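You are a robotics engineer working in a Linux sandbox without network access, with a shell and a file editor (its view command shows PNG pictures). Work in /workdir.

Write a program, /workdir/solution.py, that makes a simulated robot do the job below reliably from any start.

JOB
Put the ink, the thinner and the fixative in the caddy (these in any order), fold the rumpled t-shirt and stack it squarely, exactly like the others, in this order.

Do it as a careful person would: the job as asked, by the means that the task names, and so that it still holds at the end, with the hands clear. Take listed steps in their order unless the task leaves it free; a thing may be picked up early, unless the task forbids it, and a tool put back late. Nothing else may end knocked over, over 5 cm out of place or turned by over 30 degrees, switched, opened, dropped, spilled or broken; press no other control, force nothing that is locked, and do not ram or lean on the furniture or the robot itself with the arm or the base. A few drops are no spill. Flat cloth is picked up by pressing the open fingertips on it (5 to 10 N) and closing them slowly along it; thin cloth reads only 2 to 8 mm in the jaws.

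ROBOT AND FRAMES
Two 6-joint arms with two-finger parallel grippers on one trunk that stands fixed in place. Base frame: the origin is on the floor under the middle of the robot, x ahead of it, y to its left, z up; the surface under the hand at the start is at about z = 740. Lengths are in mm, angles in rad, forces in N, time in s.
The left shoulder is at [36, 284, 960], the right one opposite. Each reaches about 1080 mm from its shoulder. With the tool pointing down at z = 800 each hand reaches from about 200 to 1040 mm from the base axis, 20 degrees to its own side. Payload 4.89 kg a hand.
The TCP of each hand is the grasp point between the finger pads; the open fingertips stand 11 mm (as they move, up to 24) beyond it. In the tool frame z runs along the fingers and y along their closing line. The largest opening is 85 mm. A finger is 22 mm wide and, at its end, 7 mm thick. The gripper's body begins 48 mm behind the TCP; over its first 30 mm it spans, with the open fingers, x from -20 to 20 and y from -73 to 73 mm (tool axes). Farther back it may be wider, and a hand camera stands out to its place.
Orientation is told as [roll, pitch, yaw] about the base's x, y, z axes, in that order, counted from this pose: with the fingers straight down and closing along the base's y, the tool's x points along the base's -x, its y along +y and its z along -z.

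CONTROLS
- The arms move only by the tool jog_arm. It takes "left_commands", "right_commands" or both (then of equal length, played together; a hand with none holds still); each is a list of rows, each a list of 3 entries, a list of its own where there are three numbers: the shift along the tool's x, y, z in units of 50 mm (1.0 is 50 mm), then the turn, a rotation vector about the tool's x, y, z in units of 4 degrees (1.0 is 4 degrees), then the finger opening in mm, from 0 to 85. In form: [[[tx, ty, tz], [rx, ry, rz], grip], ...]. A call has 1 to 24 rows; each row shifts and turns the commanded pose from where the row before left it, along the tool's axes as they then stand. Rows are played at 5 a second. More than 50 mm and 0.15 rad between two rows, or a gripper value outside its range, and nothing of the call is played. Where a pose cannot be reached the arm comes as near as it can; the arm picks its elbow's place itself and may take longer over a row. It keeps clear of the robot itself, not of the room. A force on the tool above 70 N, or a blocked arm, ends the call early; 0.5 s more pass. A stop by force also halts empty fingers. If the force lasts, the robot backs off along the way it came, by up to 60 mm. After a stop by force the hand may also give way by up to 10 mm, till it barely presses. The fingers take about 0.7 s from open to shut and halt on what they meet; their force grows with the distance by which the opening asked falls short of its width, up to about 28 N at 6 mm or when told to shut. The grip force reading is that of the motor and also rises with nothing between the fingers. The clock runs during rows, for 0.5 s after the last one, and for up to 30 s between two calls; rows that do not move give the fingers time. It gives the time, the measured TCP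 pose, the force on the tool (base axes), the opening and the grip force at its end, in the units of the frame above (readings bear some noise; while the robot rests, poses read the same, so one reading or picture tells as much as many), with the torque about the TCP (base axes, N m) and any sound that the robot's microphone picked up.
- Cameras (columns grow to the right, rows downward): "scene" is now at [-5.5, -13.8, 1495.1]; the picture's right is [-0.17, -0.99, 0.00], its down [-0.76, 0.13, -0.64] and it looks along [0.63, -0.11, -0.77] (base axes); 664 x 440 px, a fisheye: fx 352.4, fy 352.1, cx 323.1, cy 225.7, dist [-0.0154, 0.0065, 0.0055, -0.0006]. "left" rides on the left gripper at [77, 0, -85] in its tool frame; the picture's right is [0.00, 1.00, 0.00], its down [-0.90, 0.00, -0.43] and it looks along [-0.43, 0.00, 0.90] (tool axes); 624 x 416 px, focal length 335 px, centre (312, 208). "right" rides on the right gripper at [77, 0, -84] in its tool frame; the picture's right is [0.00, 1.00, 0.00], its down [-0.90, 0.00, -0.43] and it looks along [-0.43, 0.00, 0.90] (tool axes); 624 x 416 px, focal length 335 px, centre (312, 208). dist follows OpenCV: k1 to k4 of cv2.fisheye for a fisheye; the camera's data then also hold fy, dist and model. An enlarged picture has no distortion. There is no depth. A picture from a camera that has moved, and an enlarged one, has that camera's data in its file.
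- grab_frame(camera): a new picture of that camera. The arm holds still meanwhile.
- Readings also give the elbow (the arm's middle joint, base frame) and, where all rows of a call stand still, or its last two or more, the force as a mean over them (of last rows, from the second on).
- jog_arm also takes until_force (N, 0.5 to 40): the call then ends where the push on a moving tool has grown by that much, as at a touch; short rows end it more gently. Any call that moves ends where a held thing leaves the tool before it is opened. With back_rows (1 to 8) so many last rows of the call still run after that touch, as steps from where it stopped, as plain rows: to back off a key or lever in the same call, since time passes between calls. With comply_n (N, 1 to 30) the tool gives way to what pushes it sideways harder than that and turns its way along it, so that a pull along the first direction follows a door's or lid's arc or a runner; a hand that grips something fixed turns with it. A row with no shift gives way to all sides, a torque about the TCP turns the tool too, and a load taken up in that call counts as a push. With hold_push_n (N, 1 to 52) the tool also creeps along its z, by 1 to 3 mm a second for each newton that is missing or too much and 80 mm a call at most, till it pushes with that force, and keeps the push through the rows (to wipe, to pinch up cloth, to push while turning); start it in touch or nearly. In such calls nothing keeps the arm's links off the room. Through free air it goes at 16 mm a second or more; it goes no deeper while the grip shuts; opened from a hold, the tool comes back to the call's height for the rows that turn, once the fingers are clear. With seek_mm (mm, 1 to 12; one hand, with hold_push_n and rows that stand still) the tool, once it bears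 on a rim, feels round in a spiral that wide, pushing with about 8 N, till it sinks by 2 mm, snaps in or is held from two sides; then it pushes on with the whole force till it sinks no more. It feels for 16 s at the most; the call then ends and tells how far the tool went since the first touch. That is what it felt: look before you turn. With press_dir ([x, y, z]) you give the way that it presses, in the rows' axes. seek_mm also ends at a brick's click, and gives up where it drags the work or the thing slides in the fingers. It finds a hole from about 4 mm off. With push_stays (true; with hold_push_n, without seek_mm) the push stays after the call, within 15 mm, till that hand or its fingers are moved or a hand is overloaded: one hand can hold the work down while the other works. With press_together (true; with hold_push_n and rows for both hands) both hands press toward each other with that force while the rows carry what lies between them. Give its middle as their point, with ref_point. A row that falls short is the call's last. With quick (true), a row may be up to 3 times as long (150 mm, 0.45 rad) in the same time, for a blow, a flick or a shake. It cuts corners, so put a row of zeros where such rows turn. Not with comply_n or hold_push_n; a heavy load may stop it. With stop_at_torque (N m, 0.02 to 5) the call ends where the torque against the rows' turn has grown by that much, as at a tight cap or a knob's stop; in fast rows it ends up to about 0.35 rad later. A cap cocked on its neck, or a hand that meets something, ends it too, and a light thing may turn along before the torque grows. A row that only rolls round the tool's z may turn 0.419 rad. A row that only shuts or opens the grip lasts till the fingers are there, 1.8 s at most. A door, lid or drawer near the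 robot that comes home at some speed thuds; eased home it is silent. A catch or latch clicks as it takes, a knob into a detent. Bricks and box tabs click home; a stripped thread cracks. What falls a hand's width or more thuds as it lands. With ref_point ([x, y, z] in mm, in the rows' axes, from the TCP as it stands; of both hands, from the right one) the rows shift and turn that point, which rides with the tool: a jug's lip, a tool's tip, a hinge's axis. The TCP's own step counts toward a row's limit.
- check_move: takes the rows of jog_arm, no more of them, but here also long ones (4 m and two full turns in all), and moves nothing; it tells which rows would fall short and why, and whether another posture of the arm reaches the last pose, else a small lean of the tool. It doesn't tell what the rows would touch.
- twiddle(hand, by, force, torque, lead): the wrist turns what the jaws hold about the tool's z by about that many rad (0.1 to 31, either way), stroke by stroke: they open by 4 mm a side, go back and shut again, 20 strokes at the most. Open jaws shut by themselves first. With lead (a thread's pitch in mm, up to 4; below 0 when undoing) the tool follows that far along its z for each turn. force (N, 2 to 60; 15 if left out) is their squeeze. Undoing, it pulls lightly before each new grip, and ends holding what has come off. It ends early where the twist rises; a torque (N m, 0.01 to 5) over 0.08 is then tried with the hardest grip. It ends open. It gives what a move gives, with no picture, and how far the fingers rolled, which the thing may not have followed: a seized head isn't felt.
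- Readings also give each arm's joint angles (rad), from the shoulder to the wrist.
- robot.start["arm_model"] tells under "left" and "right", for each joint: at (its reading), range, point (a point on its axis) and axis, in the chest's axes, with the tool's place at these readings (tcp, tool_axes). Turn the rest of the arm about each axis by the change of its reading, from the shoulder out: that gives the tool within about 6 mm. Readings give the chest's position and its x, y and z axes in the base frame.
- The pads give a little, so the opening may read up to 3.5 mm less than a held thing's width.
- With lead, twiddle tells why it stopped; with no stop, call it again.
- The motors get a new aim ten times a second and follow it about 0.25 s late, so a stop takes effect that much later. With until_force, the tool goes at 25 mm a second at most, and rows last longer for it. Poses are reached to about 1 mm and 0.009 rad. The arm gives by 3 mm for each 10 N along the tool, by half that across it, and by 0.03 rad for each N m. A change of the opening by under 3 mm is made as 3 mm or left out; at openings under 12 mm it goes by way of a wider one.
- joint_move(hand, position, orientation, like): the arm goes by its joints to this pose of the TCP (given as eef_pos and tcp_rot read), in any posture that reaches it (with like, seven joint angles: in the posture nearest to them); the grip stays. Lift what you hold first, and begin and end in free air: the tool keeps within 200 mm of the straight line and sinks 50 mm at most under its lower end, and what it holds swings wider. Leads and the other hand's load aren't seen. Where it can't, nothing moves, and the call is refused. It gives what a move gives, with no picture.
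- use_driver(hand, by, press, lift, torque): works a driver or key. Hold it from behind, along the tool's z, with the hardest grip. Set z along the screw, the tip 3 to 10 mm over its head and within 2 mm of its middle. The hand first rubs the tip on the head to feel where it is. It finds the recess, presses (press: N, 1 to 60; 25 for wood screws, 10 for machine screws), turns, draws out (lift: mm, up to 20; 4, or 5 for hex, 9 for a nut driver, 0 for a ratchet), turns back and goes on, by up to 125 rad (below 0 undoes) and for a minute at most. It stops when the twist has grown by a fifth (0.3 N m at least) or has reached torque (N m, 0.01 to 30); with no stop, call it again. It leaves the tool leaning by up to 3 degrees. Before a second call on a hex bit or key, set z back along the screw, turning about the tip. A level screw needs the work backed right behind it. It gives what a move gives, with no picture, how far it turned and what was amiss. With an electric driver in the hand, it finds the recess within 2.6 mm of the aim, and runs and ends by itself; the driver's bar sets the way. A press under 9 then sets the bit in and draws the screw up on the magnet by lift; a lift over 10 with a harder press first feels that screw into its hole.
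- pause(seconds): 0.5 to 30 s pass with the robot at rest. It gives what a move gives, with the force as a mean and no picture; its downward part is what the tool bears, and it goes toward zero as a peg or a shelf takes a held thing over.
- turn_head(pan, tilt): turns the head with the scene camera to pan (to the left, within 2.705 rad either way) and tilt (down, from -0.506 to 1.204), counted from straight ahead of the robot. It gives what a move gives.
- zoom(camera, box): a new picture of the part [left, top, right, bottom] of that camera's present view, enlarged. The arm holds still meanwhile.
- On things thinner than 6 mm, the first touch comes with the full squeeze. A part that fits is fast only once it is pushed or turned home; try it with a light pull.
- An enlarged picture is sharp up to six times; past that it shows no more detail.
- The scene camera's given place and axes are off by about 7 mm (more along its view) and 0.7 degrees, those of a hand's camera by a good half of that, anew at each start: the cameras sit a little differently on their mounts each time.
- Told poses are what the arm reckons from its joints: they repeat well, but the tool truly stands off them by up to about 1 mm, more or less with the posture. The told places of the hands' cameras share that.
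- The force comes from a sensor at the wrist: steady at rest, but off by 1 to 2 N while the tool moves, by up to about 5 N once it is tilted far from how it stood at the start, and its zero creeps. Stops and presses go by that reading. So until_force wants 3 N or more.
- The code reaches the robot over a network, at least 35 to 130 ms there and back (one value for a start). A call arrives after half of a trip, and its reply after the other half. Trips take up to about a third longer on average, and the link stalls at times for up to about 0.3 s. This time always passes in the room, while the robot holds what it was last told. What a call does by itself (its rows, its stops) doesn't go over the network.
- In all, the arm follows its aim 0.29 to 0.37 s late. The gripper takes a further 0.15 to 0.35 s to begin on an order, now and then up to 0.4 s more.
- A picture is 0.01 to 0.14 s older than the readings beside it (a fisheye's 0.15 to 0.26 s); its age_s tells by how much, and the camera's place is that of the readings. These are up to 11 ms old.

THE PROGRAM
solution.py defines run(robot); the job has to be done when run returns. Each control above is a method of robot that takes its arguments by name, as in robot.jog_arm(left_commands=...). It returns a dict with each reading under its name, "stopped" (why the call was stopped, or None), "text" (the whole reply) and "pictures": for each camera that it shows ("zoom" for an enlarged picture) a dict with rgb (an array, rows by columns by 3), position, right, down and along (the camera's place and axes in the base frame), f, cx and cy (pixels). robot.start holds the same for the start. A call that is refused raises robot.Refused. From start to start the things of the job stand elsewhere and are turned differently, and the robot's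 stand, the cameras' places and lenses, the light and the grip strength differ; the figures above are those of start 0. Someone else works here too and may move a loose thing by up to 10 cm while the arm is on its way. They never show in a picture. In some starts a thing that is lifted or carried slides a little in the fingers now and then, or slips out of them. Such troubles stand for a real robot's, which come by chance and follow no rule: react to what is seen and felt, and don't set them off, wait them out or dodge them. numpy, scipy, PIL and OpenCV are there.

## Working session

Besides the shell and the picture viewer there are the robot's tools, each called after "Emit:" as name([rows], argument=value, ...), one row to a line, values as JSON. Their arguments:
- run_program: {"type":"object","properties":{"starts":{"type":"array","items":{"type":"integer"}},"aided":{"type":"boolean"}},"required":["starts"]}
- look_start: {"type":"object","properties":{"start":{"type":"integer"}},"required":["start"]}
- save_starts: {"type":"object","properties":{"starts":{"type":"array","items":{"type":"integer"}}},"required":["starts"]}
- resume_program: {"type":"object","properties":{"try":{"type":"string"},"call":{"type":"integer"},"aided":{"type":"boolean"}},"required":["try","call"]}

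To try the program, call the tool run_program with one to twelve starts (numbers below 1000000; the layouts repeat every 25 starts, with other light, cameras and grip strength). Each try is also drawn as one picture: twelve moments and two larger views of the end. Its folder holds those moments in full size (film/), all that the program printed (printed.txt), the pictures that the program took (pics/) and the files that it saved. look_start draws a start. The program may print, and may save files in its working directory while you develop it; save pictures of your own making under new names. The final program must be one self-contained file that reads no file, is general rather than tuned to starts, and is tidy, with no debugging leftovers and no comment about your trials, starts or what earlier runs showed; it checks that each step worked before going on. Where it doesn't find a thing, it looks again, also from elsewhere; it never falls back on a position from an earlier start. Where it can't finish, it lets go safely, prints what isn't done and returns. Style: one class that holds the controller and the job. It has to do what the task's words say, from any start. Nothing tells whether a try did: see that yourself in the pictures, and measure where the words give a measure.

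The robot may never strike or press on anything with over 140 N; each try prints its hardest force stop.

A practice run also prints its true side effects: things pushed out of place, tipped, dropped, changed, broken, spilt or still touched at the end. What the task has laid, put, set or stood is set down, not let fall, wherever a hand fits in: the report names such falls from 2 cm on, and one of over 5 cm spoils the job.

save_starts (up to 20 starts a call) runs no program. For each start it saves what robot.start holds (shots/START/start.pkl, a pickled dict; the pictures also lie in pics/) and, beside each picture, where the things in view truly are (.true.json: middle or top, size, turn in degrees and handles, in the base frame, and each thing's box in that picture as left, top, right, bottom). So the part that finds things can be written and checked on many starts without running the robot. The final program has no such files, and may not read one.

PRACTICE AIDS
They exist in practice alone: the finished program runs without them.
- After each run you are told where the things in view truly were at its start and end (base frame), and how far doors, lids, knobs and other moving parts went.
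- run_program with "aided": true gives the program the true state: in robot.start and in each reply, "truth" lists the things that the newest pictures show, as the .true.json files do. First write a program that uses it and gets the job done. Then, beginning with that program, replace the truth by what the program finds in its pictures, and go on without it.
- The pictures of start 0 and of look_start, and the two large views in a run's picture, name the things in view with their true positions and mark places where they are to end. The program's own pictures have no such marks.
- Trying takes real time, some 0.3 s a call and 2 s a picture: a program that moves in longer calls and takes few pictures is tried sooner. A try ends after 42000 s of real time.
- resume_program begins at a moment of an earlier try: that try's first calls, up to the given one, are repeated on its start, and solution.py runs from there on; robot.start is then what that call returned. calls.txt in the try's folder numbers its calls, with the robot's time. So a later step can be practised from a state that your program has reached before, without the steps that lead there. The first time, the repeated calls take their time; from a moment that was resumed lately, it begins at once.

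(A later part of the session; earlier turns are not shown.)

```bash
cd /workdir; cat src/3_bottles.py; cat src/4_shirt.py
```

```text
    def find_things(self, first_pan=0):
        """Finds the pile, the table's edges and the caddy from the head; gives the pictures that show them."""
        for pan in np.roll(PANS, -first_pan):
            pictures = self.overview(float(pan))
            if self.table is None:
                pile = self.find_pile(pictures, TABLE + 35)
                if pile is None:
                    continue
                self.boxes["pile"] = pile[0], pile[1] + 8, TABLE + 45
                self.find_table(pictures)
            caddy = self.find_caddy(pictures)
            if caddy is not None:
                self.boxes["caddy"] = caddy
                return pictures
        raise RuntimeError("the pile or the caddy is not in sight")

    def measure_pile(self):
        """Measures the pile from above."""
        for _ in range(2):
            pile = self.find_pile(self.survey(self.boxes["pile"][0][0], 450, (-150, 0)), TABLE + 37)
            if pile is not None:
                self.pile = pile
                self.boxes["pile"] = pile[0], pile[1] + 8, TABLE + 45
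                return
            self.table = None
            self.find_things()
        raise RuntimeError("the pile is not in sight")

    # ---------------------------------------------------------------- the bottles

    def measure_caddy(self, hand=None):
        """Measures the caddy from above; gives the places of the bottles in it."""
        for _ in range(3):
            guess = self.boxes["caddy"][0][0]
            pictures = self.survey(guess, 380, (-100, -10), hand)
            caddy = self.find_caddy(pictures)
            if caddy is None:
                self.find_things()
                continue
            self.boxes["caddy"] = caddy
            if length(caddy[0][0] - guess) < 45:
                found = {**self.find_bottles(pictures[:1]), **self.find_bottles(pictures[1:])}
                return {name: frame[0] for name, (frame, _) in found.items() if self.off_box(caddy, frame[0]) < -4}
        raise RuntimeError("the caddy is not in sight")

    def search_bottles(self):
        """Looks over the table from above, for bottles that are hidden from the head."""
        found = {}
        for along, across in itertools.product((250, 550), (100, 400)):
            for picture in self.survey(place(self.table, along, across), 450, (-250, -50)):
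                found.update(self.find_bottles([picture]))
        return found

    def stow_bottles(self):
        """Puts the bottles in the caddy one by one, until all are seen in it."""
        for attempt in range(12):
            try:
                found = self.find_bottles(self.find_things(attempt // 4))
                stowed = self.measure_caddy()
                if len(stowed) == len(BOTTLE_HUES):
                    return
                if not found.keys() - stowed.keys():
                    found = self.search_bottles()
                loose = {name: frame[0] for name, (frame, _) in found.items() if name not in stowed}
                if loose:
                    name = min(loose, key=lambda name: length(loose[name] - self.boxes["caddy"][0][0]))
                    self.stow(name, loose.pop(name), list(loose.values()), list(stowed.values()))
            except self.setbacks as setback:
                self.recover(setback)
        raise RuntimeError("a bottle stays outside")

    def free_slot(self, stowed, start):
        """A free place in the caddy, the one farthest from where the bottle comes from."""
        slots = [place(self.boxes["caddy"][0], along) for along in (-50, 0, 50)]
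        return max(slots, key=lambda slot: min([38] + [length(slot - other) for other in stowed])
                   + 0.001 * length(slot - start))

    def stow(self, name, point, loose, stowed):
        slot = self.free_slot(stowed, point)
        hand = min(SIDE, key=lambda hand: max(length(point - BASE[hand]), length(slot - BASE[hand])))
        for _ in range(3):
            found = self.find_bottles(self.survey(point, 300, (-30,), hand))
            if name not in found:
                raise RuntimeError(f"the {name} is not where it was seen")
            (centre, axis), half_length = found.pop(name)
            shift, point = length(centre - point), centre
            if shift < 30:
                break
        if half_length > 23:
            return self.stand_up(hand, (point, axis))
        others = loose + stowed + [frame[0] for frame, _ in found.values()]
        caddy_yaw = bearing(self.boxes["caddy"][0][1])

        def finger_room(yaw):
            fingers = point + np.outer([-50, -32, 32, 50], left_of(way(yaw)))
            return min(30, self.off_box(self.boxes["pile"], fingers).min() + 5,
                       *(length(fingers - other).min() - 25 for other in others))

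        yaw = max(caddy_yaw + np.arange(-90, 90, 15), key=lambda yaw: finger_room(yaw) - 0.02 * abs(yaw - caddy_yaw))
        plan = [self.pose(point, BOTTLE_GRIP, yaw, 60), self.pose(slot, BOTTLE_GRIP + 4, caddy_yaw, 60)]
        grip = self.fit(hand, self.best_tracks([{hand: plan}])[hand][0])
        self.grip_bottle(hand, grip)

        way_there = np.linspace(point, slot, 40)
        clear = self.off_box(self.boxes["pile"], way_there).min() > 15 and all(
            length(way_there - other).min() > 42 for other in others)
        for _ in range(3):
            if self.set_down(hand, grip, slot, 48 if clear else 92):
                return
            stowed = [other for key, other in self.measure_caddy(hand).items() if key != name]
            slot, clear = self.free_slot(stowed, point), False
        raise RuntimeError(f"the {name} doesn't go into the caddy")

    def grip_bottle(self, hand, grip):
        above = grip - np.append(54 * self.axes(grip)[:, 2], np.zeros(4))
        self.travel({hand: self.altered(above, z=HOVER)})
        self.move({hand: [above]})
        self.move({hand: [grip]}, until_force=6)
        if self.where(hand)[2] > grip[2] + 5:
            raise RuntimeError("the fingers met something on their way down")
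        self.fingers([hand], 0)
        if not 26 < self.width(hand) < 34:
            self.fingers([hand], 60)
            raise RuntimeError("the bottle is not in the fingers")

    def set_down(self, hand, grip, slot, lift):
        """Carries the held bottle upright to a place in the caddy and stands it there; False if it is blocked."""
        turn = wrap(bearing(self.boxes["caddy"][0][1]) - grip[5], 180)
        goal = self.pose(slot, grip[2] + lift, grip[5] + turn, 0, length(grip[3:5]) * way(bearing(grip[3:5]) + turn))
        if abs(self.fit(hand, goal)[5] - goal[5]) > 15:
            turn -= 180 * np.sign(turn)
            goal[3:6] = *-goal[3:5], grip[5] + turn
        now = self.where(hand)
        if not self.move({hand: [self.altered(now, z=max(now[2], goal[2])), goal]}, step=35) or self.width(hand) < 10:
            raise RuntimeError("the bottle slipped out")
        self.move({hand: [self.altered(goal, z=grip[2] + 48)]})
        self.move({hand: [self.altered(goal, z=grip[2] + 2)]}, until_force=4)
        if self.where(hand)[2] > grip[2] + 25 and self.width(hand) > 10:
            return False
        self.fingers([hand], 44)
        self.move({hand: [self.altered(self.where(hand), z=HOVER)]})
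        return True

    def stand_up(self, hand, frame):
        """Takes a lying bottle with the fingers leaning toward its foot and tips it upright."""
        middle, axis = place(frame, 10), frame[1]
        plan = [self.pose(middle - 6 * axis, TABLE + 10, bearing(axis), 56, -48 * axis),
                self.pose(middle + 5 * axis, TABLE + 31, bearing(axis), 0, 42 * axis)]
        grip, upright = self.best_tracks([{hand: plan}])[hand]
        self.grip_bottle(hand, grip)
        self.move({hand: [self.altered(grip, z=TABLE + 45, opening=0), self.altered(upright, z=TABLE + 50)]})
        self.move({hand: [upright]}, until_force=4)
        self.let_go([hand], 56)

    # ---------------------------------------------------------------- handling cloth

    def tracks(self, waypoints, splay, yaws):
        """Tracks through waypoints {hand: (x, y, z)}; two hands turn with the line between them and lean apart."""
        if len(yaws) == 1:
            return {hand: [self.pose(at[hand], at[hand][2], yaw, 0) for at in waypoints] for hand, yaw in yaws.items()}
        angles = np.unwrap([bearing(at["left"] - at["right"]) for at in waypoints], period=360)
        return {hand: [self.pose(at[hand], at[hand][2], yaws[hand] + angle - angles[0], 0, -side * splay * way(angle))
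                       for at, angle in zip(waypoints, angles)] for hand, side in SIDE.items()}

    @staticmethod
    def abreast(centre, z, angle, span):
        """A waypoint with the hands a span apart; the left one is at this bearing from the right one."""
        return {hand: np.append(centre + side * span / 2 * way(angle), z) for hand, side in SIDE.items()}

    def swing(self, start, goal, span):
        """Waypoints from one (x, y, z, bearing) of the two hands to another, the span staying the same."""
        stages = np.linspace(start, goal, int(abs(goal[3] - start[3]) / 20) + 2)[1:]
        return [self.abreast(stage[:2], stage[2], stage[3], span) for stage in stages]

    @staticmethod
    def arcs(starts, goals, end_height):
        """Waypoints that turn a flap over."""
        def on_arc(start, goal, angle):
            height = end_height * angle / np.pi + max(0.3 * length(goal - start), 32) * np.sin(angle)
            return np.append(start + (goal - start) * (1 - np.cos(angle)) / 2, TABLE + 2 + height)

        return [{hand: on_arc(starts[hand], goals[hand], angle) for hand in starts}
                for angle in np.linspace(0, np.pi, 7)[1:]]

    def grasp(self, points, onward, splays=(0, 12, 24), yaw=None, opening=36, press=False):
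        """Pinches the cloth at the points, with the hands set for the waypoints that follow; gives their tracks."""
        yaw = bearing(points["left"] - points["right"]) if yaw is None else yaw
        waypoints = [{hand: np.append(point, TABLE) for hand, point in points.items()}] + onward
        tracks = self.best_tracks([self.tracks(waypoints, splay, dict.fromkeys(points, yaw)) for splay in splays])
        empty = {hand: self.fit(hand, track[0]) for hand, track in tracks.items()}
        self.travel({hand: self.altered(pose, z=HOVER - 30, opening=opening) for hand, pose in empty.items()})
        for attempt in range(3):
            self.pinch(empty, opening, press or attempt > 0)
            empty = {hand: pose + self.pose(7 * unit(self.cloth_centre - pose[:2]), 0, 0, 0)
                     for hand, pose in empty.items() if not self.holds(hand)}
            if not empty:
                return {hand: track[1:] for hand, track in tracks.items()}
        raise RuntimeError("the pinch doesn't take")

    def pinch(self, poses, opening, press):
        """Sets the open fingertips on the cloth, shuts them along it and lifts a little."""
        def over(pose, height, gap):
            slopes = np.abs(self.axes(pose)[2, :2])
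            return self.altered(pose, z=pose[2] + height + slopes @ [11, opening / 2], opening=gap)

        if any(self.opening[hand] != opening for hand in poses):
            self.fingers(poses, opening)
        if not self.move({hand: [over(pose, 30, opening), over(pose, 10 if press else 0, opening)]
                          for hand, pose in poses.items()}):
            raise RuntimeError("the fingers met something on their way down")
        if press:
            self.fingers(poses, opening, rows=6, hold_push_n=7)
            self.fingers(poses, 0, hold_push_n=7)
        else:
            self.fingers(poses, 0)
        self.move({hand: [self.altered(self.where(hand), z=self.where(hand)[2] + 12)] for hand in poses})

    def holds(self, hand):
        return self.opening[hand] == 0 and self.width(hand) > 0.6

    def carry(self, tracks, step=45.0, needs_all=True):
        """Follows the tracks with the cloth; a stop is passed over as long as the hands that are needed still hold."""
        for _ in range(4):
            hand = next(iter(tracks))
            path = np.array([self.where(hand)] + list(tracks[hand]))[:, :3]
            arrived = self.move(tracks, step)
            if needs_all and not all(map(self.holds, tracks)):
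                raise RuntimeError("the cloth slipped out")
            if arrived:
                return
            here = self.where(hand)[:3]
            leg = np.argmin(length(path[:-1] - here) + length(path[1:] - here) - length(np.diff(path, axis=0)))
            tracks = {hand: track[leg:] for hand, track in tracks.items()}
        raise RuntimeError("an arm is blocked")

    def carry_on(self, waypoints, splay=0, step=45.0):
        """Carries the cloth from where the hands are through further waypoints."""
        now = {hand: self.where(hand) for hand in waypoints[0]}
        tracks = self.tracks([{hand: pose[:3] for hand, pose in now.items()}] + waypoints, splay,
                             {hand: pose[5] for hand, pose in now.items()})
        self.carry({hand: track[1:] for hand, track in tracks.items()}, step)

    def let_go(self, hands, opening=32):
        """Opens the fingers and draws them back."""
        self.fingers(hands, opening)
        tracks = {}
        for hand in hands:
            pose = self.where(hand)
            back = pose - np.append(45 * self.axes(pose)[:, 2], np.zeros(4))
            tracks[hand] = [back, self.altered(back, z=max(HOVER - 30, back[2]))]
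        self.move(tracks)

    def room_at(self, points):
        """How far points on the table are from its edges and from the things on it."""
        depth, sideways = local(self.table, points)
        right_end = min(local(self.table, box[0][0])[1] - 60 for box in self.boxes.values())
        return np.min([depth, self.table_depth - 30 - depth, sideways - right_end,
                       self.off_box(self.boxes["pile"], points), self.off_box(self.boxes["caddy"], points) - 15], axis=0)

    def work_place(self, outline, reaches, angles):
        """The frame on the free table that takes a shape and lets the hands get to their points with least lean.

        The outline lists (along, half width) in rising order; reaches lists (hand, along, across, z).
        """
        origins, axes = GRID[50:500:7, 200:800:7].reshape(1, -1, 2), way(np.array(angles, float))[:, None]
        stations, halves = np.transpose(outline)
        room_map, room = self.room_at(GRID), np.inf
        for along in np.union1d(stations, np.arange(stations[0], stations[-1], 50)):
            for across in np.interp(along, stations, halves) * np.linspace(-1, 1, 7):
                cells = np.int32((place((origins, axes), along, across) - GRID[0, 0]) / CELL)
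                room = np.minimum(room, room_map[tuple(np.clip(cells, 0, np.array(room_map.shape) - 1).T)].T)
        leans = np.array([self.lean_needed(hand, place((origins, axes), along, across), z) * (1 if z == TABLE else 0.5)
< truncated lines 273-341 >
...    waypoints = [np.append(now[:2], TABLE + 540)] + [np.append(place(frame, -short), z)
                                                          for short, z in self.lay_profile(500)]
        self.carry_on([{hand: point} for point in waypoints])
        self.let_go([hand])

    def fetch(self, point, needy):
        """With the other hand, brings a corner of the shirt within the reach of the needy one."""
        hand = next(iter(SIDE.keys() - {needy}))
        goals = point + 170 * way(np.arange(0, 360, 10.0))
        room = np.minimum(self.room_at(goals), self.room_at((goals + point) / 2))
        goal = goals[np.argmin(length(goals - BASE[needy]) + 4 * np.maximum(60 - room, 0))]
        tracks = self.grasp({hand: point}, self.arcs({hand: point}, {hand: goal}, 6), (0,),
                            bearing(point - self.cloth_centre))
        self.carry(tracks, 35)
        self.let_go([hand])

    # ---------------------------------------------------------------- spreading the shirt

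    def look_at_shirt(self, guess=None, offsets=WIDE, height=6):
        """Takes the shirt's outline from above, starting where it is thought to be."""
        for attempt in range(5):
            if guess is None:
                self.find_cloth(self.find_things(attempt), TABLE)
                if self.cloth_centre is None:
                    continue
                guess = 0.96 * self.cloth_centre
                offsets = NARROW if np.ptp(self.cloth, axis=0).max() < 340 and not attempt else WIDE
            if self.find_cloth(self.survey(guess, 450, offsets), TABLE + height):
                return
            guess, offsets = self.cloth_centre, WIDE
        raise RuntimeError("the t-shirt is not in sight")

    def grip_point(self, scores, closing):
        """The point of the cloth with the best score at which both fingertips come down on cloth."""
        points = self.cloth[np.argsort(-scores)[:2500]]
        good = np.all([self.on_cloth(place((points, closing), along, across))
                       for along in (-14, 14) for across in (-7, 7)], axis=0)
        good &= np.min([self.off_box(box, points) for box in self.boxes.values()], axis=0) > 18
        if not good.any():
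            raise RuntimeError("no place for a pinch")
        return points[good][:6].mean(0)

    def grip_points(self, corners):
        """Places for a pinch at two corners of the outline, the fingers closing across the line between them."""
        closing = left_of(unit(corners[0] - corners[1]))
        return [self.grip_point(-length(self.cloth - corner), closing) for corner in corners]

    def corners(self):
        hull = cv2.convexHull(np.float32(self.outline))
        return np.float64(cv2.approxPolyDP(hull, 4, True)[:, 0])

    def find_hem(self, expected):
        """The corners of a straight edge that is as wide as the body and has square ends, the left one first."""
        best, best_fault = None, 1.0
        for first, second in itertools.permutations(self.corners(), 2):
            half = length(first - second) / 2
            frame = (first + second) / 2, -left_of(unit(first - second))
            along, across = local(frame, self.cloth)
            if not 128 < half < 172 or along.max() > 32:
                continue
            inside = place(frame, np.arange(-130, -14, 10)[:, None, None], np.linspace(-1, 1, 25)[:, None] * (half - 15))
            spill = ((along > -130) & (np.abs(across) > half + 25)).sum() * CELL ** 2
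            fault = (1 - self.on_cloth(inside).mean()) / 0.15 + spill / 2500 + along.max() / 100 + abs(half - 155) / 100
            if expected is not None:
                fault += 0.3 * (1 - frame[1] @ expected)
            if fault < best_fault:
                best, best_fault = [first, second], fault
        return best

    def edges(self, frame, along):
        """Where the cloth's right and left edges are at a station of the frame."""
        stations, across = local(frame, self.cloth)
        band = across[np.abs(stations - along) < 6]
        if not band.size:
            raise RuntimeError("the t-shirt isn't lying as it should")
        return np.array([band.min(), band.max()])

    def centred(self, frame, near, far):
        """The frame through the cloth's middle at two stations, one counted from each end, beginning at its start."""
        for _ in range(2):
            along = local(frame, self.cloth)[0]
            first, last = (place(frame, station, self.edges(frame, station).mean())
                           for station in (along.min() + near, along.max() - far))
            frame = first, unit(last - first)
        return place(frame, local(frame, self.cloth)[0].min()), frame[1]

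    def flat_frame(self, hem):
        """The shirt's frame, from the collar toward the hem, if it lies flat all the way; else None."""
        frame = self.centred(((hem[0] + hem[1]) / 2, -left_of(unit(hem[0] - hem[1]))), 28, 45)
        along, across = local(frame, self.cloth)
        body = [place(frame, a, b) for a in range(35, 400, 12) for b in np.linspace(-1, 1, 21) * min(a + 40, 135)]
        flat = 415 < along.max() < 480 and np.abs(across).max() < 270 and self.on_cloth(np.array(body)).mean() > 0.97
        return frame if flat else None

    def flatten(self):
        """Lifts and lays the shirt until it lies flat on its face in the fold place; gives its frame."""
        guess = expected = kept = None
        offsets = WIDE
        for _ in range(10):
            self.check_time()
            try:
                self.look_at_shirt(guess, offsets)
                fold_place = self.fold_place()
                hem = self.find_hem(expected)
                frame = hem and self.flat_frame(hem)
                face_down = self.print_area < 1500
                if frame and face_down and length(place(frame, 220) - place(fold_place, 220)) < 80 and (
                        frame[1] @ fold_place[1] > 0.93):
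                    return frame
                points = self.grip_points(hem or self.far_corners(kept, expected))
                newest = points[1]
                if frame:
                    points = points if face_down else points[::-1]
                    if abs(wrap(bearing(points[0] - points[1]) - 90)) > 112:
                        points, fold_place = points[::-1], self.fold_place(angles=[-88])
                else:
                    points = min(points, points[::-1], key=lambda pair: max(
                        length(point - BASE[hand]) for hand, point in zip(SIDE, pair)))
                points = dict(zip(SIDE, points))
                needy = max(SIDE, key=lambda hand: length(points[hand] - BASE[hand]))
                if length(points[needy] - BASE[needy]) > 1010:
                    self.fetch(points[needy], needy)
                    guess, offsets = self.cloth_centre, WIDE
                    continue
                laid, ends = self.spread(points, fold_place)
                by_hem = length(ends["left"] - ends["right"]) <= 345
                guess, offsets = place(laid, -210 if by_hem else -150), WIDE
                expected = laid[1] if by_hem and hem else -laid[1]
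                kept = ends[next(hand for hand in SIDE if points[hand] is newest)], -laid[1]
            except self.setbacks as setback:
                self.recover(setback)
                guess = expected = kept = None
        raise RuntimeError("the t-shirt doesn't come flat")

    def far_corners(self, kept, expected):
        """Two corners to lift by: the last new one and the one that hung lowest, or else the two farthest apart."""
        corners = self.corners()
        if kept is not None:
            place_held, trailing = kept
            pair = [corners[np.argmin(length(corners - place_held))], corners[np.argmax(corners @ trailing)]]
            if length(pair[0] - pair[1]) > 200:
                return pair
        return list(max(itertools.combinations(corners, 2), key=lambda pair: length(pair[0] - pair[1])))

    # ---------------------------------------------------------------- folding and stacking

    def fold_side(self, frame, side, limits):
        """Folds one side in, sleeve and hem together, till nothing lies much beyond the limits for the two."""
        for _ in range(4):
            along, across = local(frame, self.cloth)
            across = across * side
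            ends = {"left": (along < 260, across - 0.35 * np.abs(along - 125), limits[0], 13),
                    "right": (along > 330, across + along, limits[1], -1)}
            starts, goals = {}, {}
            for hand, (part, scores, limit, slack) in ends.items():
                if across[part].max() > limit + 30:
                    starts[hand] = self.grip_point(scores - 1000 * ~part, left_of(frame[1]))
                    station, offset = local(frame, starts[hand])
                    goals[hand] = place(frame, station, side * (2 * limit + slack) - offset)
            if not starts:
                return
            yaw = None if len(starts) == 2 else bearing(frame[1])
            self.carry(self.grasp(starts, self.arcs(starts, goals, 12), yaw=yaw), 30, needs_all=False)
            self.let_go(starts)
            self.look_at_shirt(place(frame, 220), height=10)
        raise RuntimeError("a side doesn't stay folded")

    def fold_sides(self, frame):
        """Folds the flat shirt to a strip; gives the strip's frame."""
        first = -1 if length(place(frame, 220, -150)) < length(place(frame, 220, 150)) else 1
        self.fold_side(frame, first, [FOLDED_HALF_WIDTH] * 2)
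        made = np.array([first * self.edges(frame, station)[(first + 1) // 2] for station in (130, 400)])
        self.fold_side(frame, -first, FOLDED_HALF_WIDTH + np.clip(FOLDED_HALF_WIDTH - made, -8, 8))
        frame = self.centred(frame, 90, 50)
        along, across = local(frame, self.cloth)
        if np.abs(across).max() > FOLDED_HALF_WIDTH + 30 or along.max() < 400:
            raise RuntimeError("the sides aren't folded straight")
        return frame

    def end_corners(self, frame, inset, margin):
        """Places for the two hands just inside the corners of a strip's far end, and the strip's length."""
        along, across = local(frame, self.cloth)
        end = np.median([along[np.abs(across - lane) < 5].max() for lane in np.linspace(-60, 60, 7)])
        edges = self.edges(frame, end - 32)
        return {"left": place(frame, end - inset, edges[1] - margin),
                "right": place(frame, end - inset, edges[0] + margin)}, end

    def fold_hem(self, frame):
        """Folds the hem up to the collar; gives the packet's frame."""
        starts, end = self.end_corners(frame, 28, 20)
        station = 2 * FOLDED_LENGTH - (end - 28) + 33
        goals = {hand: place(frame, station, local(frame, start)[1]) for hand, start in starts.items()}
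        self.carry(self.grasp(starts, self.arcs(starts, goals, 25), (22, 30), press=True), 30)
        self.let_go(SIDE)
        self.look_at_shirt(place(frame, 115), NARROW, height=16)
        frame = self.centred(frame, 70, 35)
        along, across = local(frame, self.cloth)
        if np.abs(across).max() > FOLDED_HALF_WIDTH + 30 or abs(along.max() - FOLDED_LENGTH) > 35:
            raise RuntimeError("the hem isn't folded straight")
        return frame

    def stack(self, frame):
        """Lifts the packet by its fold and lays it, face up, on the pile."""
        starts, end = self.end_corners(frame, 22, 24)
        self.measure_pile()
        pile, top, hang = self.pile[0], TABLE + 40, end - 25
        centre, span = (starts["left"] + starts["right"]) / 2, length(starts["left"] - starts["right"])
        aside = local(frame, centre)[1]
        angle, pile_angle = bearing(frame[1]) + 90, bearing(pile[1]) + 90
        last = 22 - end / 2
        raised = [*centre - 0.8 * hang * frame[1], top + hang + 20, angle]
        waypoints = [self.abreast(centre - 15 * frame[1], TABLE + 50, angle, span)]
        waypoints += self.swing([*centre, TABLE, angle], raised, span)
        waypoints += self.swing(raised, [*place(pile, last + hang + 40, aside), top + hang + 50, pile_angle], span)
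        lowering = [self.abreast(place(pile, last + short, aside), top + height, pile_angle, span)
                    for short, height in ((hang + 30, hang), (25, 35), (0, 14))]
        tracks = self.grasp(starts, waypoints + lowering, (18, 26), opening=50, press=True)
        self.carry({hand: track[:-3] for hand, track in tracks.items()})
        self.carry({hand: track[-3:] for hand, track in tracks.items()}, 30)
        self.let_go(SIDE, 40)

    def stack_faults(self):
        """How far the stack's outline and print now lie off those of the pile before, or None if it isn't neat at all."""
        now = self.find_pile(self.survey(self.pile[0][0], 450, (-150, 0)), TABLE + 55)
        if now is None:
            return None
        return np.array(local(self.pile[0], now[0][0])), now[1] - self.pile[1], np.array(local(self.pile[2], now[2][0]))

    def fold_and_stack(self):
        self.measure_pile()
        for _ in range(3):
            try:
                self.stack(self.fold_hem(self.fold_sides(self.flatten())))
                self.stack_faults()
                return
            except self.setbacks as setback:
                self.recover(setback)
        raise RuntimeError("the folds didn't succeed")

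    # ---------------------------------------------------------------- the whole job

    def check_time(self):
        if self.state["clock"] > TIME_LIMIT:
            raise TimeoutError("out of time")

    def recover(self, setback):
        """Gets the hands free after a setback, setting down what they hold."""
        print("Setback:", setback)
        try:
            holding = [hand for hand in SIDE if self.holds(hand)]
            bottle = [hand for hand in holding if self.width(hand) > 20]
            high = [hand for hand in holding if self.where(hand)[2] > TABLE + 70
                    or self.off_box(self.boxes["pile"], self.where(hand)[:2]) < 0]
            if bottle:
                self.move({bottle[0]: [self.altered(self.where(bottle[0]), z=BOTTLE_GRIP)]}, until_force=4)
            elif high:
                self.trail(high[0])
        except self.setbacks as second:
            print("Setback:", second)
        shut = [hand for hand in SIDE if self.opening[hand] == 0]
        if shut:
            self.let_go(shut, 44)

    def run(self):
        for step, undone in ((self.stow_bottles, "the bottles are not all in the caddy"),
                             (self.fold_and_stack, "the t-shirt is not folded and stacked")):
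            try:
                step()
            except (TimeoutError, *self.setbacks) as reason:
                print(f"Not done: {undone} ({reason}).")
        try:
            self.travel(REST)
        except self.setbacks as reason:
            print(f"The arms are not back at rest ({reason}).")


def run(robot):
    Job(robot).run()
```

```bash
cd /workdir; sed -n 108,200p src/4_shirt.py
```

```text
        The outline lists (along, half width) in rising order; reaches lists (hand, along, across, z).
        """
        origins, axes = GRID[50:500:7, 200:800:7].reshape(1, -1, 2), way(np.array(angles, float))[:, None]
        stations, halves = np.transpose(outline)
        room_map, room = self.room_at(GRID), np.inf
        for along in np.union1d(stations, np.arange(stations[0], stations[-1], 50)):
            for across in np.interp(along, stations, halves) * np.linspace(-1, 1, 7):
                cells = np.int32((place((origins, axes), along, across) - GRID[0, 0]) / CELL)
                room = np.minimum(room, room_map[tuple(np.clip(cells, 0, np.array(room_map.shape) - 1).T)].T)
        leans = np.array([self.lean_needed(hand, place((origins, axes), along, across), z) * (1 if z == TABLE else 0.5)
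                          for hand, along, across, z in reaches])
        cost = leans.max(0) + leans.mean(0) + 2 * np.maximum(12 - room, 0) + 0.15 * np.maximum(60 - room, 0)
        cost += 0.03 * np.abs(np.array(angles) - np.mean(angles))[:, None]
        angle, origin = np.unravel_index(cost.argmin(), cost.shape)
        return origins[0, origin], axes[angle, 0]

    def fold_place(self, angles=range(-85, -24, 5)):
        """Where the shirt is to lie flat, from its collar toward its hem."""
        reaches = [(hand, along, side * across, z) for hand, side in SIDE.items()
                   for along, across, z in ((430, 140, TABLE), (60, 75, TABLE), (-50, 140, TABLE + 470))]
        reaches += [("left", 130, side * 215, TABLE) for side in (1, -1)] + [("right", 430, 140, TABLE)]
        return self.work_place([(-25, 55), *SHIRT], reaches, angles)

    @staticmethod
    def lay_profile(hang):
        """How far short of their goal and how high the hands are as they lay cloth that hangs this far."""
        return (hang + 42, TABLE + hang + 37), (hang + 30, TABLE + hang + 7), (45, TABLE + 22), (0, TABLE + 7)

    def spread(self, points, fold_place):
        """Lifts the shirt by two points, pulls it taut and lays it down, dragging it flat.

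        Held a body's width apart it is laid in the fold place, else where there is room.
        Gives the frame of the lay (between the hands, the way they went) and where the hands let go.
        """
        centre, span = (points["left"] + points["right"]) / 2, length(points["left"] - points["right"])
        angle = 90 + wrap(bearing(points["left"] - points["right"]) - 90)
        toward = place(fold_place, 200) - centre
        stage = [*centre + unit(toward) * min(length(toward), 200), TABLE + 490, np.clip(angle, 40, 130)]
        lift = [self.abreast(centre, TABLE + 90, angle, span)] + self.swing([*centre, TABLE + 90, angle], stage, span)

        def laying(frame, hang, span):
            turned = bearing(frame[1]) + 90
            profile = self.lay_profile(hang)
            return (self.swing(stage, [*place(frame, -profile[0][0]), TABLE + 477, turned], span)
                    + [self.abreast(place(frame, -short), z, turned, span) for short, z in profile])

        frame, hang = (place(fold_place, 428), fold_place[1]), 440
        tracks = self.grasp(points, lift + laying(frame, hang, 290))
        self.carry({hand: track[:len(lift)] for hand, track in tracks.items()})
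        span = self.pull_taut(stage)
        if span > 345:
            hang = 325
            reaches = [(hand, along, side * across, z) for hand, side in SIDE.items()
                       for along, across, z in ((0, span / 2, TABLE), (-290, 150, TABLE), (-370, span / 2, TABLE + 360))]
            outline = [(-340, 170), (-130, 170), (-80, span / 2 + 20), (20, span / 2 + 20)]
            frame = self.work_place(outline, reaches, range(-70, 21, 10))
        self.carry_on([self.abreast(np.array(stage[:2]), stage[2], stage[3], span)] + laying(frame, hang, span))
        ends = {hand: self.where(hand)[:2] for hand in SIDE}
        self.let_go(SIDE)
        return frame, ends

    def pull_taut(self, stage):
        """Draws the hands apart till the cloth pulls; gives the span at which it is just slack."""
        goal = self.abreast(np.array(stage[:2]), stage[2], stage[3], 540)
        self.move({hand: [np.append(goal[hand], self.where(hand)[3:])] for hand in SIDE}, until_force=3)
        if not all(map(self.holds, SIDE)):
            raise RuntimeError("the cloth slipped out")
        return length(self.where("left")[:2] - self.where("right")[:2]) - 22

    def trail(self, hand):
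        """Lays the shirt, which hangs from one hand, out on the free table."""
        other = next(iter(SIDE.keys() - {hand}))
        angles = np.arange(-110, -29, 10) + (180 if hand == "left" else 0)
        reaches = [(hand, 0, 0, TABLE), (other, -480, 0, TABLE), (hand, -540, 0, TABLE + 540)]
        frame = self.work_place([(-520, 90), (-330, 150), (-150, 130), (20, 50)], reaches, angles)
        self.move({other: [self.altered(self.where(other), z=max(self.where(other)[2], HOVER), opening=36)]})
        now = self.where(hand)
        self.travel({hand: self.altered(now, z=max(now[2], HOVER)), other: REST[other]})
        waypoints = [np.append(now[:2], TABLE + 540)] + [np.append(place(frame, -short), z)
                                                          for short, z in self.lay_profile(500)]
        self.carry_on([{hand: point} for point in waypoints])
        self.let_go([hand])

    def fetch(self, point, needy):
        """With the other hand, brings a corner of the shirt within the reach of the needy one."""
        hand = next(iter(SIDE.keys() - {needy}))
        goals = point + 170 * way(np.arange(0, 360, 10.0))
        room = np.minimum(self.room_at(goals), self.room_at((goals + point) / 2))
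        goal = goals[np.argmin(length(goals - BASE[needy]) + 4 * np.maximum(60 - room, 0))]
        tracks = self.grasp({hand: point}, self.arcs({hand: point}, {hand: goal}, 6), (0,),
                            bearing(point - self.cloth_centre))
        self.carry(tracks, 35)
```

```bash
cd /workdir; cat tools/sim.py; cat tools/simall.sh; cat tools/vt.py; ls runs runs/008_start144 runs/008_start144/film
```

```text
"""fake robot: python3 tools/sim.py [-v] STARTS   (toy renderer and toy cloth; checks rows, reach, gaps, code paths)"""
import os,sys
exec(open('/workdir/tools/vt.py').read()); os.chdir('/tmp')
G={}; exec(open('/workdir/exp/base.py').read(),G); ik,rpy,links,gap=G['ik'],G['rpy'],G['links'],G['gap']
V='-v' in sys.argv
HEAP=np.array([(78,-100),(122,-23),(95,40),(40,85),(-30,80),(-100,82),(-85,35),(-110,-10),(-60,-70),(10,-75)],float)
SLV=np.array([(15,222),(-50,195),(-45,160),(-290,152),(-290,-152),(-65,-160),(-45,-225),(15,-215)],float)
FLAT=np.vstack([SHIRT,(SHIRT*[1,-1])[::-1]])
def put(frame,P): return np.array([place(frame,a,b) for a,b in P])
def clip(P,a,b,keep):
    n=left_of(unit(b-a)); n=n*np.sign((keep-a)@n); out=[]
    for p,q in zip(P,np.roll(P,-1,0)):
        u,v=(p-a)@n,(q-a)@n
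        if u>=0: out.append(p)
        if u*v<0: out.append(p+(q-p)*u/(u-v))
    return np.array(out)
class F:
    class Refused(Exception): pass
    def __init__(s,i):
        s.start=load(i); s.r={k:v for k,v in s.start.items() if k!='pictures'}; T=truth(i); s.n=0; s.head=(0,.9); s.pics=0; s.active=0
        p=T.get('folded white t-shirt') or dict(centre={6:[345,-70],14:[400,-170],16:[410,-240],22:[370,-60]}.get(i%25,[392,-210]),yaw=-90)
        if i%25==12: p=dict(centre=[370,-160],yaw=-90)
        s.pile=(np.array(p['centre'][:2],float),way(p['yaw']+90)); s.cad=(np.array(T['caddy']['centre'][:2]),way(T['caddy']['yaw']))
        ax=way(-45. if i%25 in(2,21,23) else 0.); s.tab=(s.pile[0]-145*ax,ax); s.bot={n:np.array(T[n]['centre'][:2]) for n in BOTTLE_HUES}
        o=T['painted t-shirt']; c=np.array(o['centre'][:2]); s.cloth=put((c,unit(np.array(o['neck'][:2])-c)),HEAP); s.st='heap'; s.held={}; s.top=0; s.worst=999; s.lean=0; s.room=999
    def tip(s,h): return np.array(s.r[h+'_eef_pos'])+24*rpy(s.r[h+'_tcp_rot'])[:,2]
    def turn_head(s,pan,tilt): s.head=(pan,tilt); return dict(s.r,stopped=None)
    def grab_frame(s,camera):
        s.pics+=1
        if camera=='scene':
            p,t=s.head; al=np.array([np.cos(p)*np.cos(t),np.sin(p)*np.cos(t),-np.sin(t)]); ri=np.array([np.sin(p),-np.cos(p),0]); P=dict(position=np.array([-5,-14,1495.]),right=ri,along=al,down=np.cross(al,ri),f=300,cx=332,cy=220); im=np.full((440,664,3),170,np.uint8)
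        else:
            Rm=rpy(s.r[camera+'_tcp_rot']); P=dict(position=np.array(s.r[camera+'_eef_pos'])+Rm@[77,0,-85],right=Rm@[0,1,0],down=Rm@[-.902,0,-.432],along=Rm@[-.432,0,.902],f=335,cx=312,cy=208); im=np.full((416,624,3),170,np.uint8)
        def draw(pts,zs,col):
            Q=np.array([[*q,z] for z in zs for q in pts]); c,r,d=Job.project(P,Q)
            if d.min()<20: return
            uv=np.int32(np.stack([c,r],1)*8); cv2.fillPoly(im,[cv2.convexHull(uv) if len(zs)>1 else uv],col,cv2.LINE_AA,3)
        rect=lambda f,a0,a1,b0,b1:put(f,[(a0,b0),(a1,b0),(a1,b1),(a0,b1)])
        for a in range(-200,800,100):
            for b in range(-360,1400,100): draw(rect(s.tab,a-3,a+(103 if a<700 else 100),b-3,b+103),[740],(110,110,110) if a>=0 and b>-200 else (90,90,90))
        for b in range(-160,1400,100): draw(rect(s.tab,-3,3,b,b+100),[740],(170,120,70))
        if s.cloth is not None: draw(s.cloth,[746],(210,210,210))
        draw(rect(s.pile,-107,107,-91,91),[760,778],(215,215,215)); t=np.arange(0,181,15.)
        draw(put(s.pile,way(t-90)*56-[11,0]),[778],(240,110,130)); draw(put(s.pile,way(t+90)*52-[11,0]),[778],(60,110,220))
        draw(rect(s.cad,-80,80,-37,37),[740,775],(20,80,120))
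        for n,col in zip(BOTTLE_HUES,((200,25,85),(200,165,20),(20,65,190))):
            if n not in s.held.values(): draw(s.bot[n]+15*way(np.arange(0,360,20.)),[765,795],col); draw(s.bot[n]+9*way(np.arange(0,360,20.)),[795,814],(30,30,30))
        return {'pictures':{camera:dict(P,rgb=im)}}
    def jog_arm(s,**k):
        r=s.r=dict(s.r,stopped=None); s.n+=1; H=[h for h in SIDE if h+'_commands' in k]; n=len(k[H[0]+'_commands']); assert 0<n<=24 and all(len(k[h+'_commands'])==n for h in H); bad=set(); t0=r['clock']
        for i in range(n):
            for h in H:
                t,w,g=k[h+'_commands'][i]; assert np.linalg.norm(t)<=1 and np.linalg.norm(w)*np.radians(4)<=.15 and 0<=g<=85,(t,w,g)
                Rm=rpy(r[h+'_tcp_rot']); p=np.array(r[h+'_eef_pos'])+Rm@np.array(t)*50; Rm=Rm@Rotation.from_rotvec(np.array(w)*np.radians(4)).as_matrix(); q,sp=ik(h,p,Rm)
                jump=abs(q[6]-r[h+'_joint angles'][6])
                if (sp<3 or abs(q[6])>3.03 or jump>1 or q[3]>2.85 or not .25<q[5]<2.9) and h not in bad: bad.add(h); print('   !! call',s.n,h,'reach',p,round(sp),q,s.st)
                r[h+'_eef_pos']=p.round(1).tolist(); r[h+'_tcp_rot']=Rotation.from_matrix(Rm@DOWN).as_euler('xyz').round(3).tolist(); r[h+'_joint angles']=q.tolist()
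                tp=s.tip(h)
                if tp[2]<760: s.lean=max(s.lean,np.degrees(np.arccos(-Rm[2,2])))
                if g==0 and h not in s.held and r[h+'_gripper_width']>0:
                    b=[m for m in s.bot if length(s.bot[m]-tp[:2])<9 and tp[2]<790]
                    if b: s.held[h]=b[0]
                    elif tp[2]<765 and cv2.pointPolygonTest(np.float32(s.cloth),tuple(tp[:2]),True)>3: s.held[h]='cloth'; s.__dict__.setdefault('p0',{})[h]=tp[:2]; s.top=0
                r[h+'_gripper_width']=g if g or h not in s.held else 3. if s.held[h]=='cloth' else 29.6
                if h in s.held: s.top=max(s.top,tp[2])
            r['clock']=round(r['clock']+(.2 if 'until_force' not in k else max(.2,np.linalg.norm(t)*2)),1)
            rel={h:s.held.pop(h) for h in H if h in s.held and k[h+'_commands'][i][2]>0}
            if rel: s.release(rel)
            s.worst=min(s.worst,gap(*[links(h,r[h+'_eef_pos'],rpy(r[h+'_tcp_rot'])) for h in SIDE]))
            if 'until_force' in k and len(s.held)==2 and length(s.tip('left')-s.tip('right'))>(415 if s.st=='heap' else 290): r['stopped']='touch'; break
        r['clock']=round(r['clock']+.6+(1 if not any(np.any(x[0]) for h in H for x in k[h+'_commands']) else 0),1)
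        if 'cloth' in s.held.values(): s.active+=r['clock']-t0
        return r
    def release(s,rel):
        e={h:s.tip(h)[:2] for h in rel}
        for h,m in rel.items():
            if m!='cloth': s.bot[m]=e[h]; return
        if V: print('   release',s.st,e,round(s.top),s.r['clock'])
        if len(e)==1:
            h=next(iter(e)); i=np.argmin(length(s.cloth-s.p0[h])); s.cloth[i]+=e[h]-s.p0[h]; return
        f=((e['left']+e['right'])/2,-left_of(unit(e['left']-e['right'])))
        if s.st=='heap': s.st,s.cloth='sleeves',put(f,SLV); s.lay1=f
        elif s.st=='sleeves': s.st,s.cloth='flat',put(f,FLAT-[428,0]); s.collar=place(f,-410); s.lay2=f
        elif s.top>950: s.st,s.cloth='done',None; s.end=np.array(local(s.pile,f[0])),wrap(bearing(f[1])-bearing(s.pile[1]))
        else: s.cloth=clip(s.cloth,*[(e[h]+s.p0[h])/2 for h in SIDE],s.collar); s.st='folding'
class J(Job):
    def best_tracks(s,options):
        try: t=super().best_tracks(options)
        except RuntimeError:
            for o in options[:1+2*V]:
                B={h:[s.body(h,s.fit(h,p)) for p in o[h]] for h in o}; print('    gaps',[round(s.gap(a,b)) for a,b in zip(*B.values())] if len(o)==2 else '',[[round(s.headroom(b)) for b in B[h]] for h in o])
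            if V: print(np.hstack([[s.fit(h,p)[:6] for p in options[0][h]] for h in o]).round())
            raise
        pass; B={h:[s.body(h,s.fit(h,p)) for p in t[h]] for h in t}
        room=min([s.headroom(b) for h in t for b in B[h]]+([s.gap(a,b) for a,b in zip(*B.values())] if len(t)==2 else [])); un=[round(max(abs(s.fit(h,p)[5]-p[5]) for p in t[h])) for h in t]
        if V or room<15 or max(un)>20: print('   plan',s.robot.st,'room',round(room),'unwound',un,{h:t[h][0].round() for h in t} if V else '')
        return t
    def recover(s,e):
        import traceback; print('   ',traceback.format_exc().strip().split('\n')[-7:][::2],s.robot.st); s.fails=getattr(s,'fails',0)+1
        if s.fails>0: raise TimeoutError()
        super().recover(e)
for i in [int(a) for a in sys.argv[1:] if a!='-v']:
    f=F(i); t0=time.process_time(); J(f).run(); g=lambda n:getattr(f,n,None)
    print(i,f.st,'calls',f.n,'pics',f.pics,'clock',f.r['clock'],'held',round(f.active),'gap',round(f.worst),'lean',round(f.lean),'cpu',round(time.process_time()-t0),'lay1',g('lay1') and (f.lay1[0].round(),round(bearing(f.lay1[1]))),'lay2',g('lay2') and (f.lay2[0].round(),round(bearing(f.lay2[1]))),'bot',[np.round(local(f.cad,b)[0]).item() for b in f.bot.values()],g('end') and f.end[0],flush=True)
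export OMP_NUM_THREADS=1 OPENBLAS_NUM_THREADS=1; cd /workdir
python3 tools/sim.py $(seq 0 12) > /tmp/simA.txt 2>&1 & python3 tools/sim.py $(seq 13 24) > /tmp/simB.txt 2>&1; wait; cat /tmp/simA.txt /tmp/simB.txt | sed 's/array//g' | cut -c1-260
"""offline harness: builds Job from src and feeds it stored pictures"""
import sys,glob,json,time,numpy as np,cv2
sys.path.insert(0,'/workdir/tools'); from cam import load,loadpic
np.set_printoptions(suppress=True,precision=1,linewidth=200)
exec(''.join(open(f).read() for f in sorted(glob.glob('/workdir/src/[0-9]*.py'))))
class R:
    class Refused(Exception): pass
    def __init__(s,start): s.start=start; s.next=None
    def grab_frame(s,camera): return {'pictures':{camera:s.next or s.start['pictures'][camera]}}
def truth(i):
    T=json.load(open(f'/workdir/shots/{i}/pics/000_scene.true.json'))['things']; d={}
    for o in sorted([o for o in T if 'centre' in o],key=lambda o:o['centre'][2]): d[o['name']]=o
    return d
def px(p): return (int((p[1]-GRID[0,0,1])/CELL),int((p[0]-GRID[0,0,0])/CELL))
def poly(im,P,c,closed=True): cv2.polylines(im,[np.int32([px(p) for p in P])],closed,c,1)
def boxpts(b): return [place(b[0],a*b[1][0],c*b[1][1]) for a,c in((1,1),(1,-1),(-1,-1),(-1,1))]
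def crop(im,x0,x1,y0,y1,s=1,tag=''):
    a,b=px((x0,y0)),px((x1,y1)); im=cv2.copyMakeBorder(im,200,200,200,200,0); im=np.ascontiguousarray(im[a[1]+200:b[1]+200,a[0]+200:b[0]+200][::-1,::-1])
    im=cv2.resize(im,None,fx=s,fy=s,interpolation=cv2.INTER_AREA if s<1 else cv2.INTER_LINEAR); cv2.putText(im,str(tag),(3,12),0,.45,(255,255,0)); return im
def sheet(name,ims,cols):
    h=max(i.shape[0] for i in ims); w=max(i.shape[1] for i in ims); ims=[cv2.copyMakeBorder(i,0,h-i.shape[0],0,w-i.shape[1],0) for i in ims]
    while len(ims)%cols: ims.append(np.zeros_like(ims[0]))
    cv2.imwrite(f'/workdir/view/{name}.png',np.vstack([np.hstack(ims[i:i+cols]) for i in range(0,len(ims),cols)])[:,:,::-1])
u8=lambda v:np.ascontiguousarray(np.uint8(np.clip(v,0,255)))
runs:
003_start2
004_start0
005_start0
005_start1
005_start22
005_start6
007_start119
007_start144
007_start169
007_start19
007_start194
007_start219
007_start244
007_start269
007_start294
007_start44
007_start69
007_start94
008_start119
008_start144
008_start169
008_start19
008_start194
008_start219
008_start244
008_start269
008_start294
008_start44
008_start69
008_start94

runs/008_start144:
calls.txt
film
film.png
log.txt
mask066.png
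mask091.png
mask126.png
mask149.png
pics
printed.txt
solution.py

runs/008_start144/film:
00_0s.png
01_18s.png
02_31s.png
03_56s.png
04_67s.png
05_79s.png
06_91s.png
07_104s.png
08_119s.png
09_142s.png
10_160s.png
11_185s.png
```

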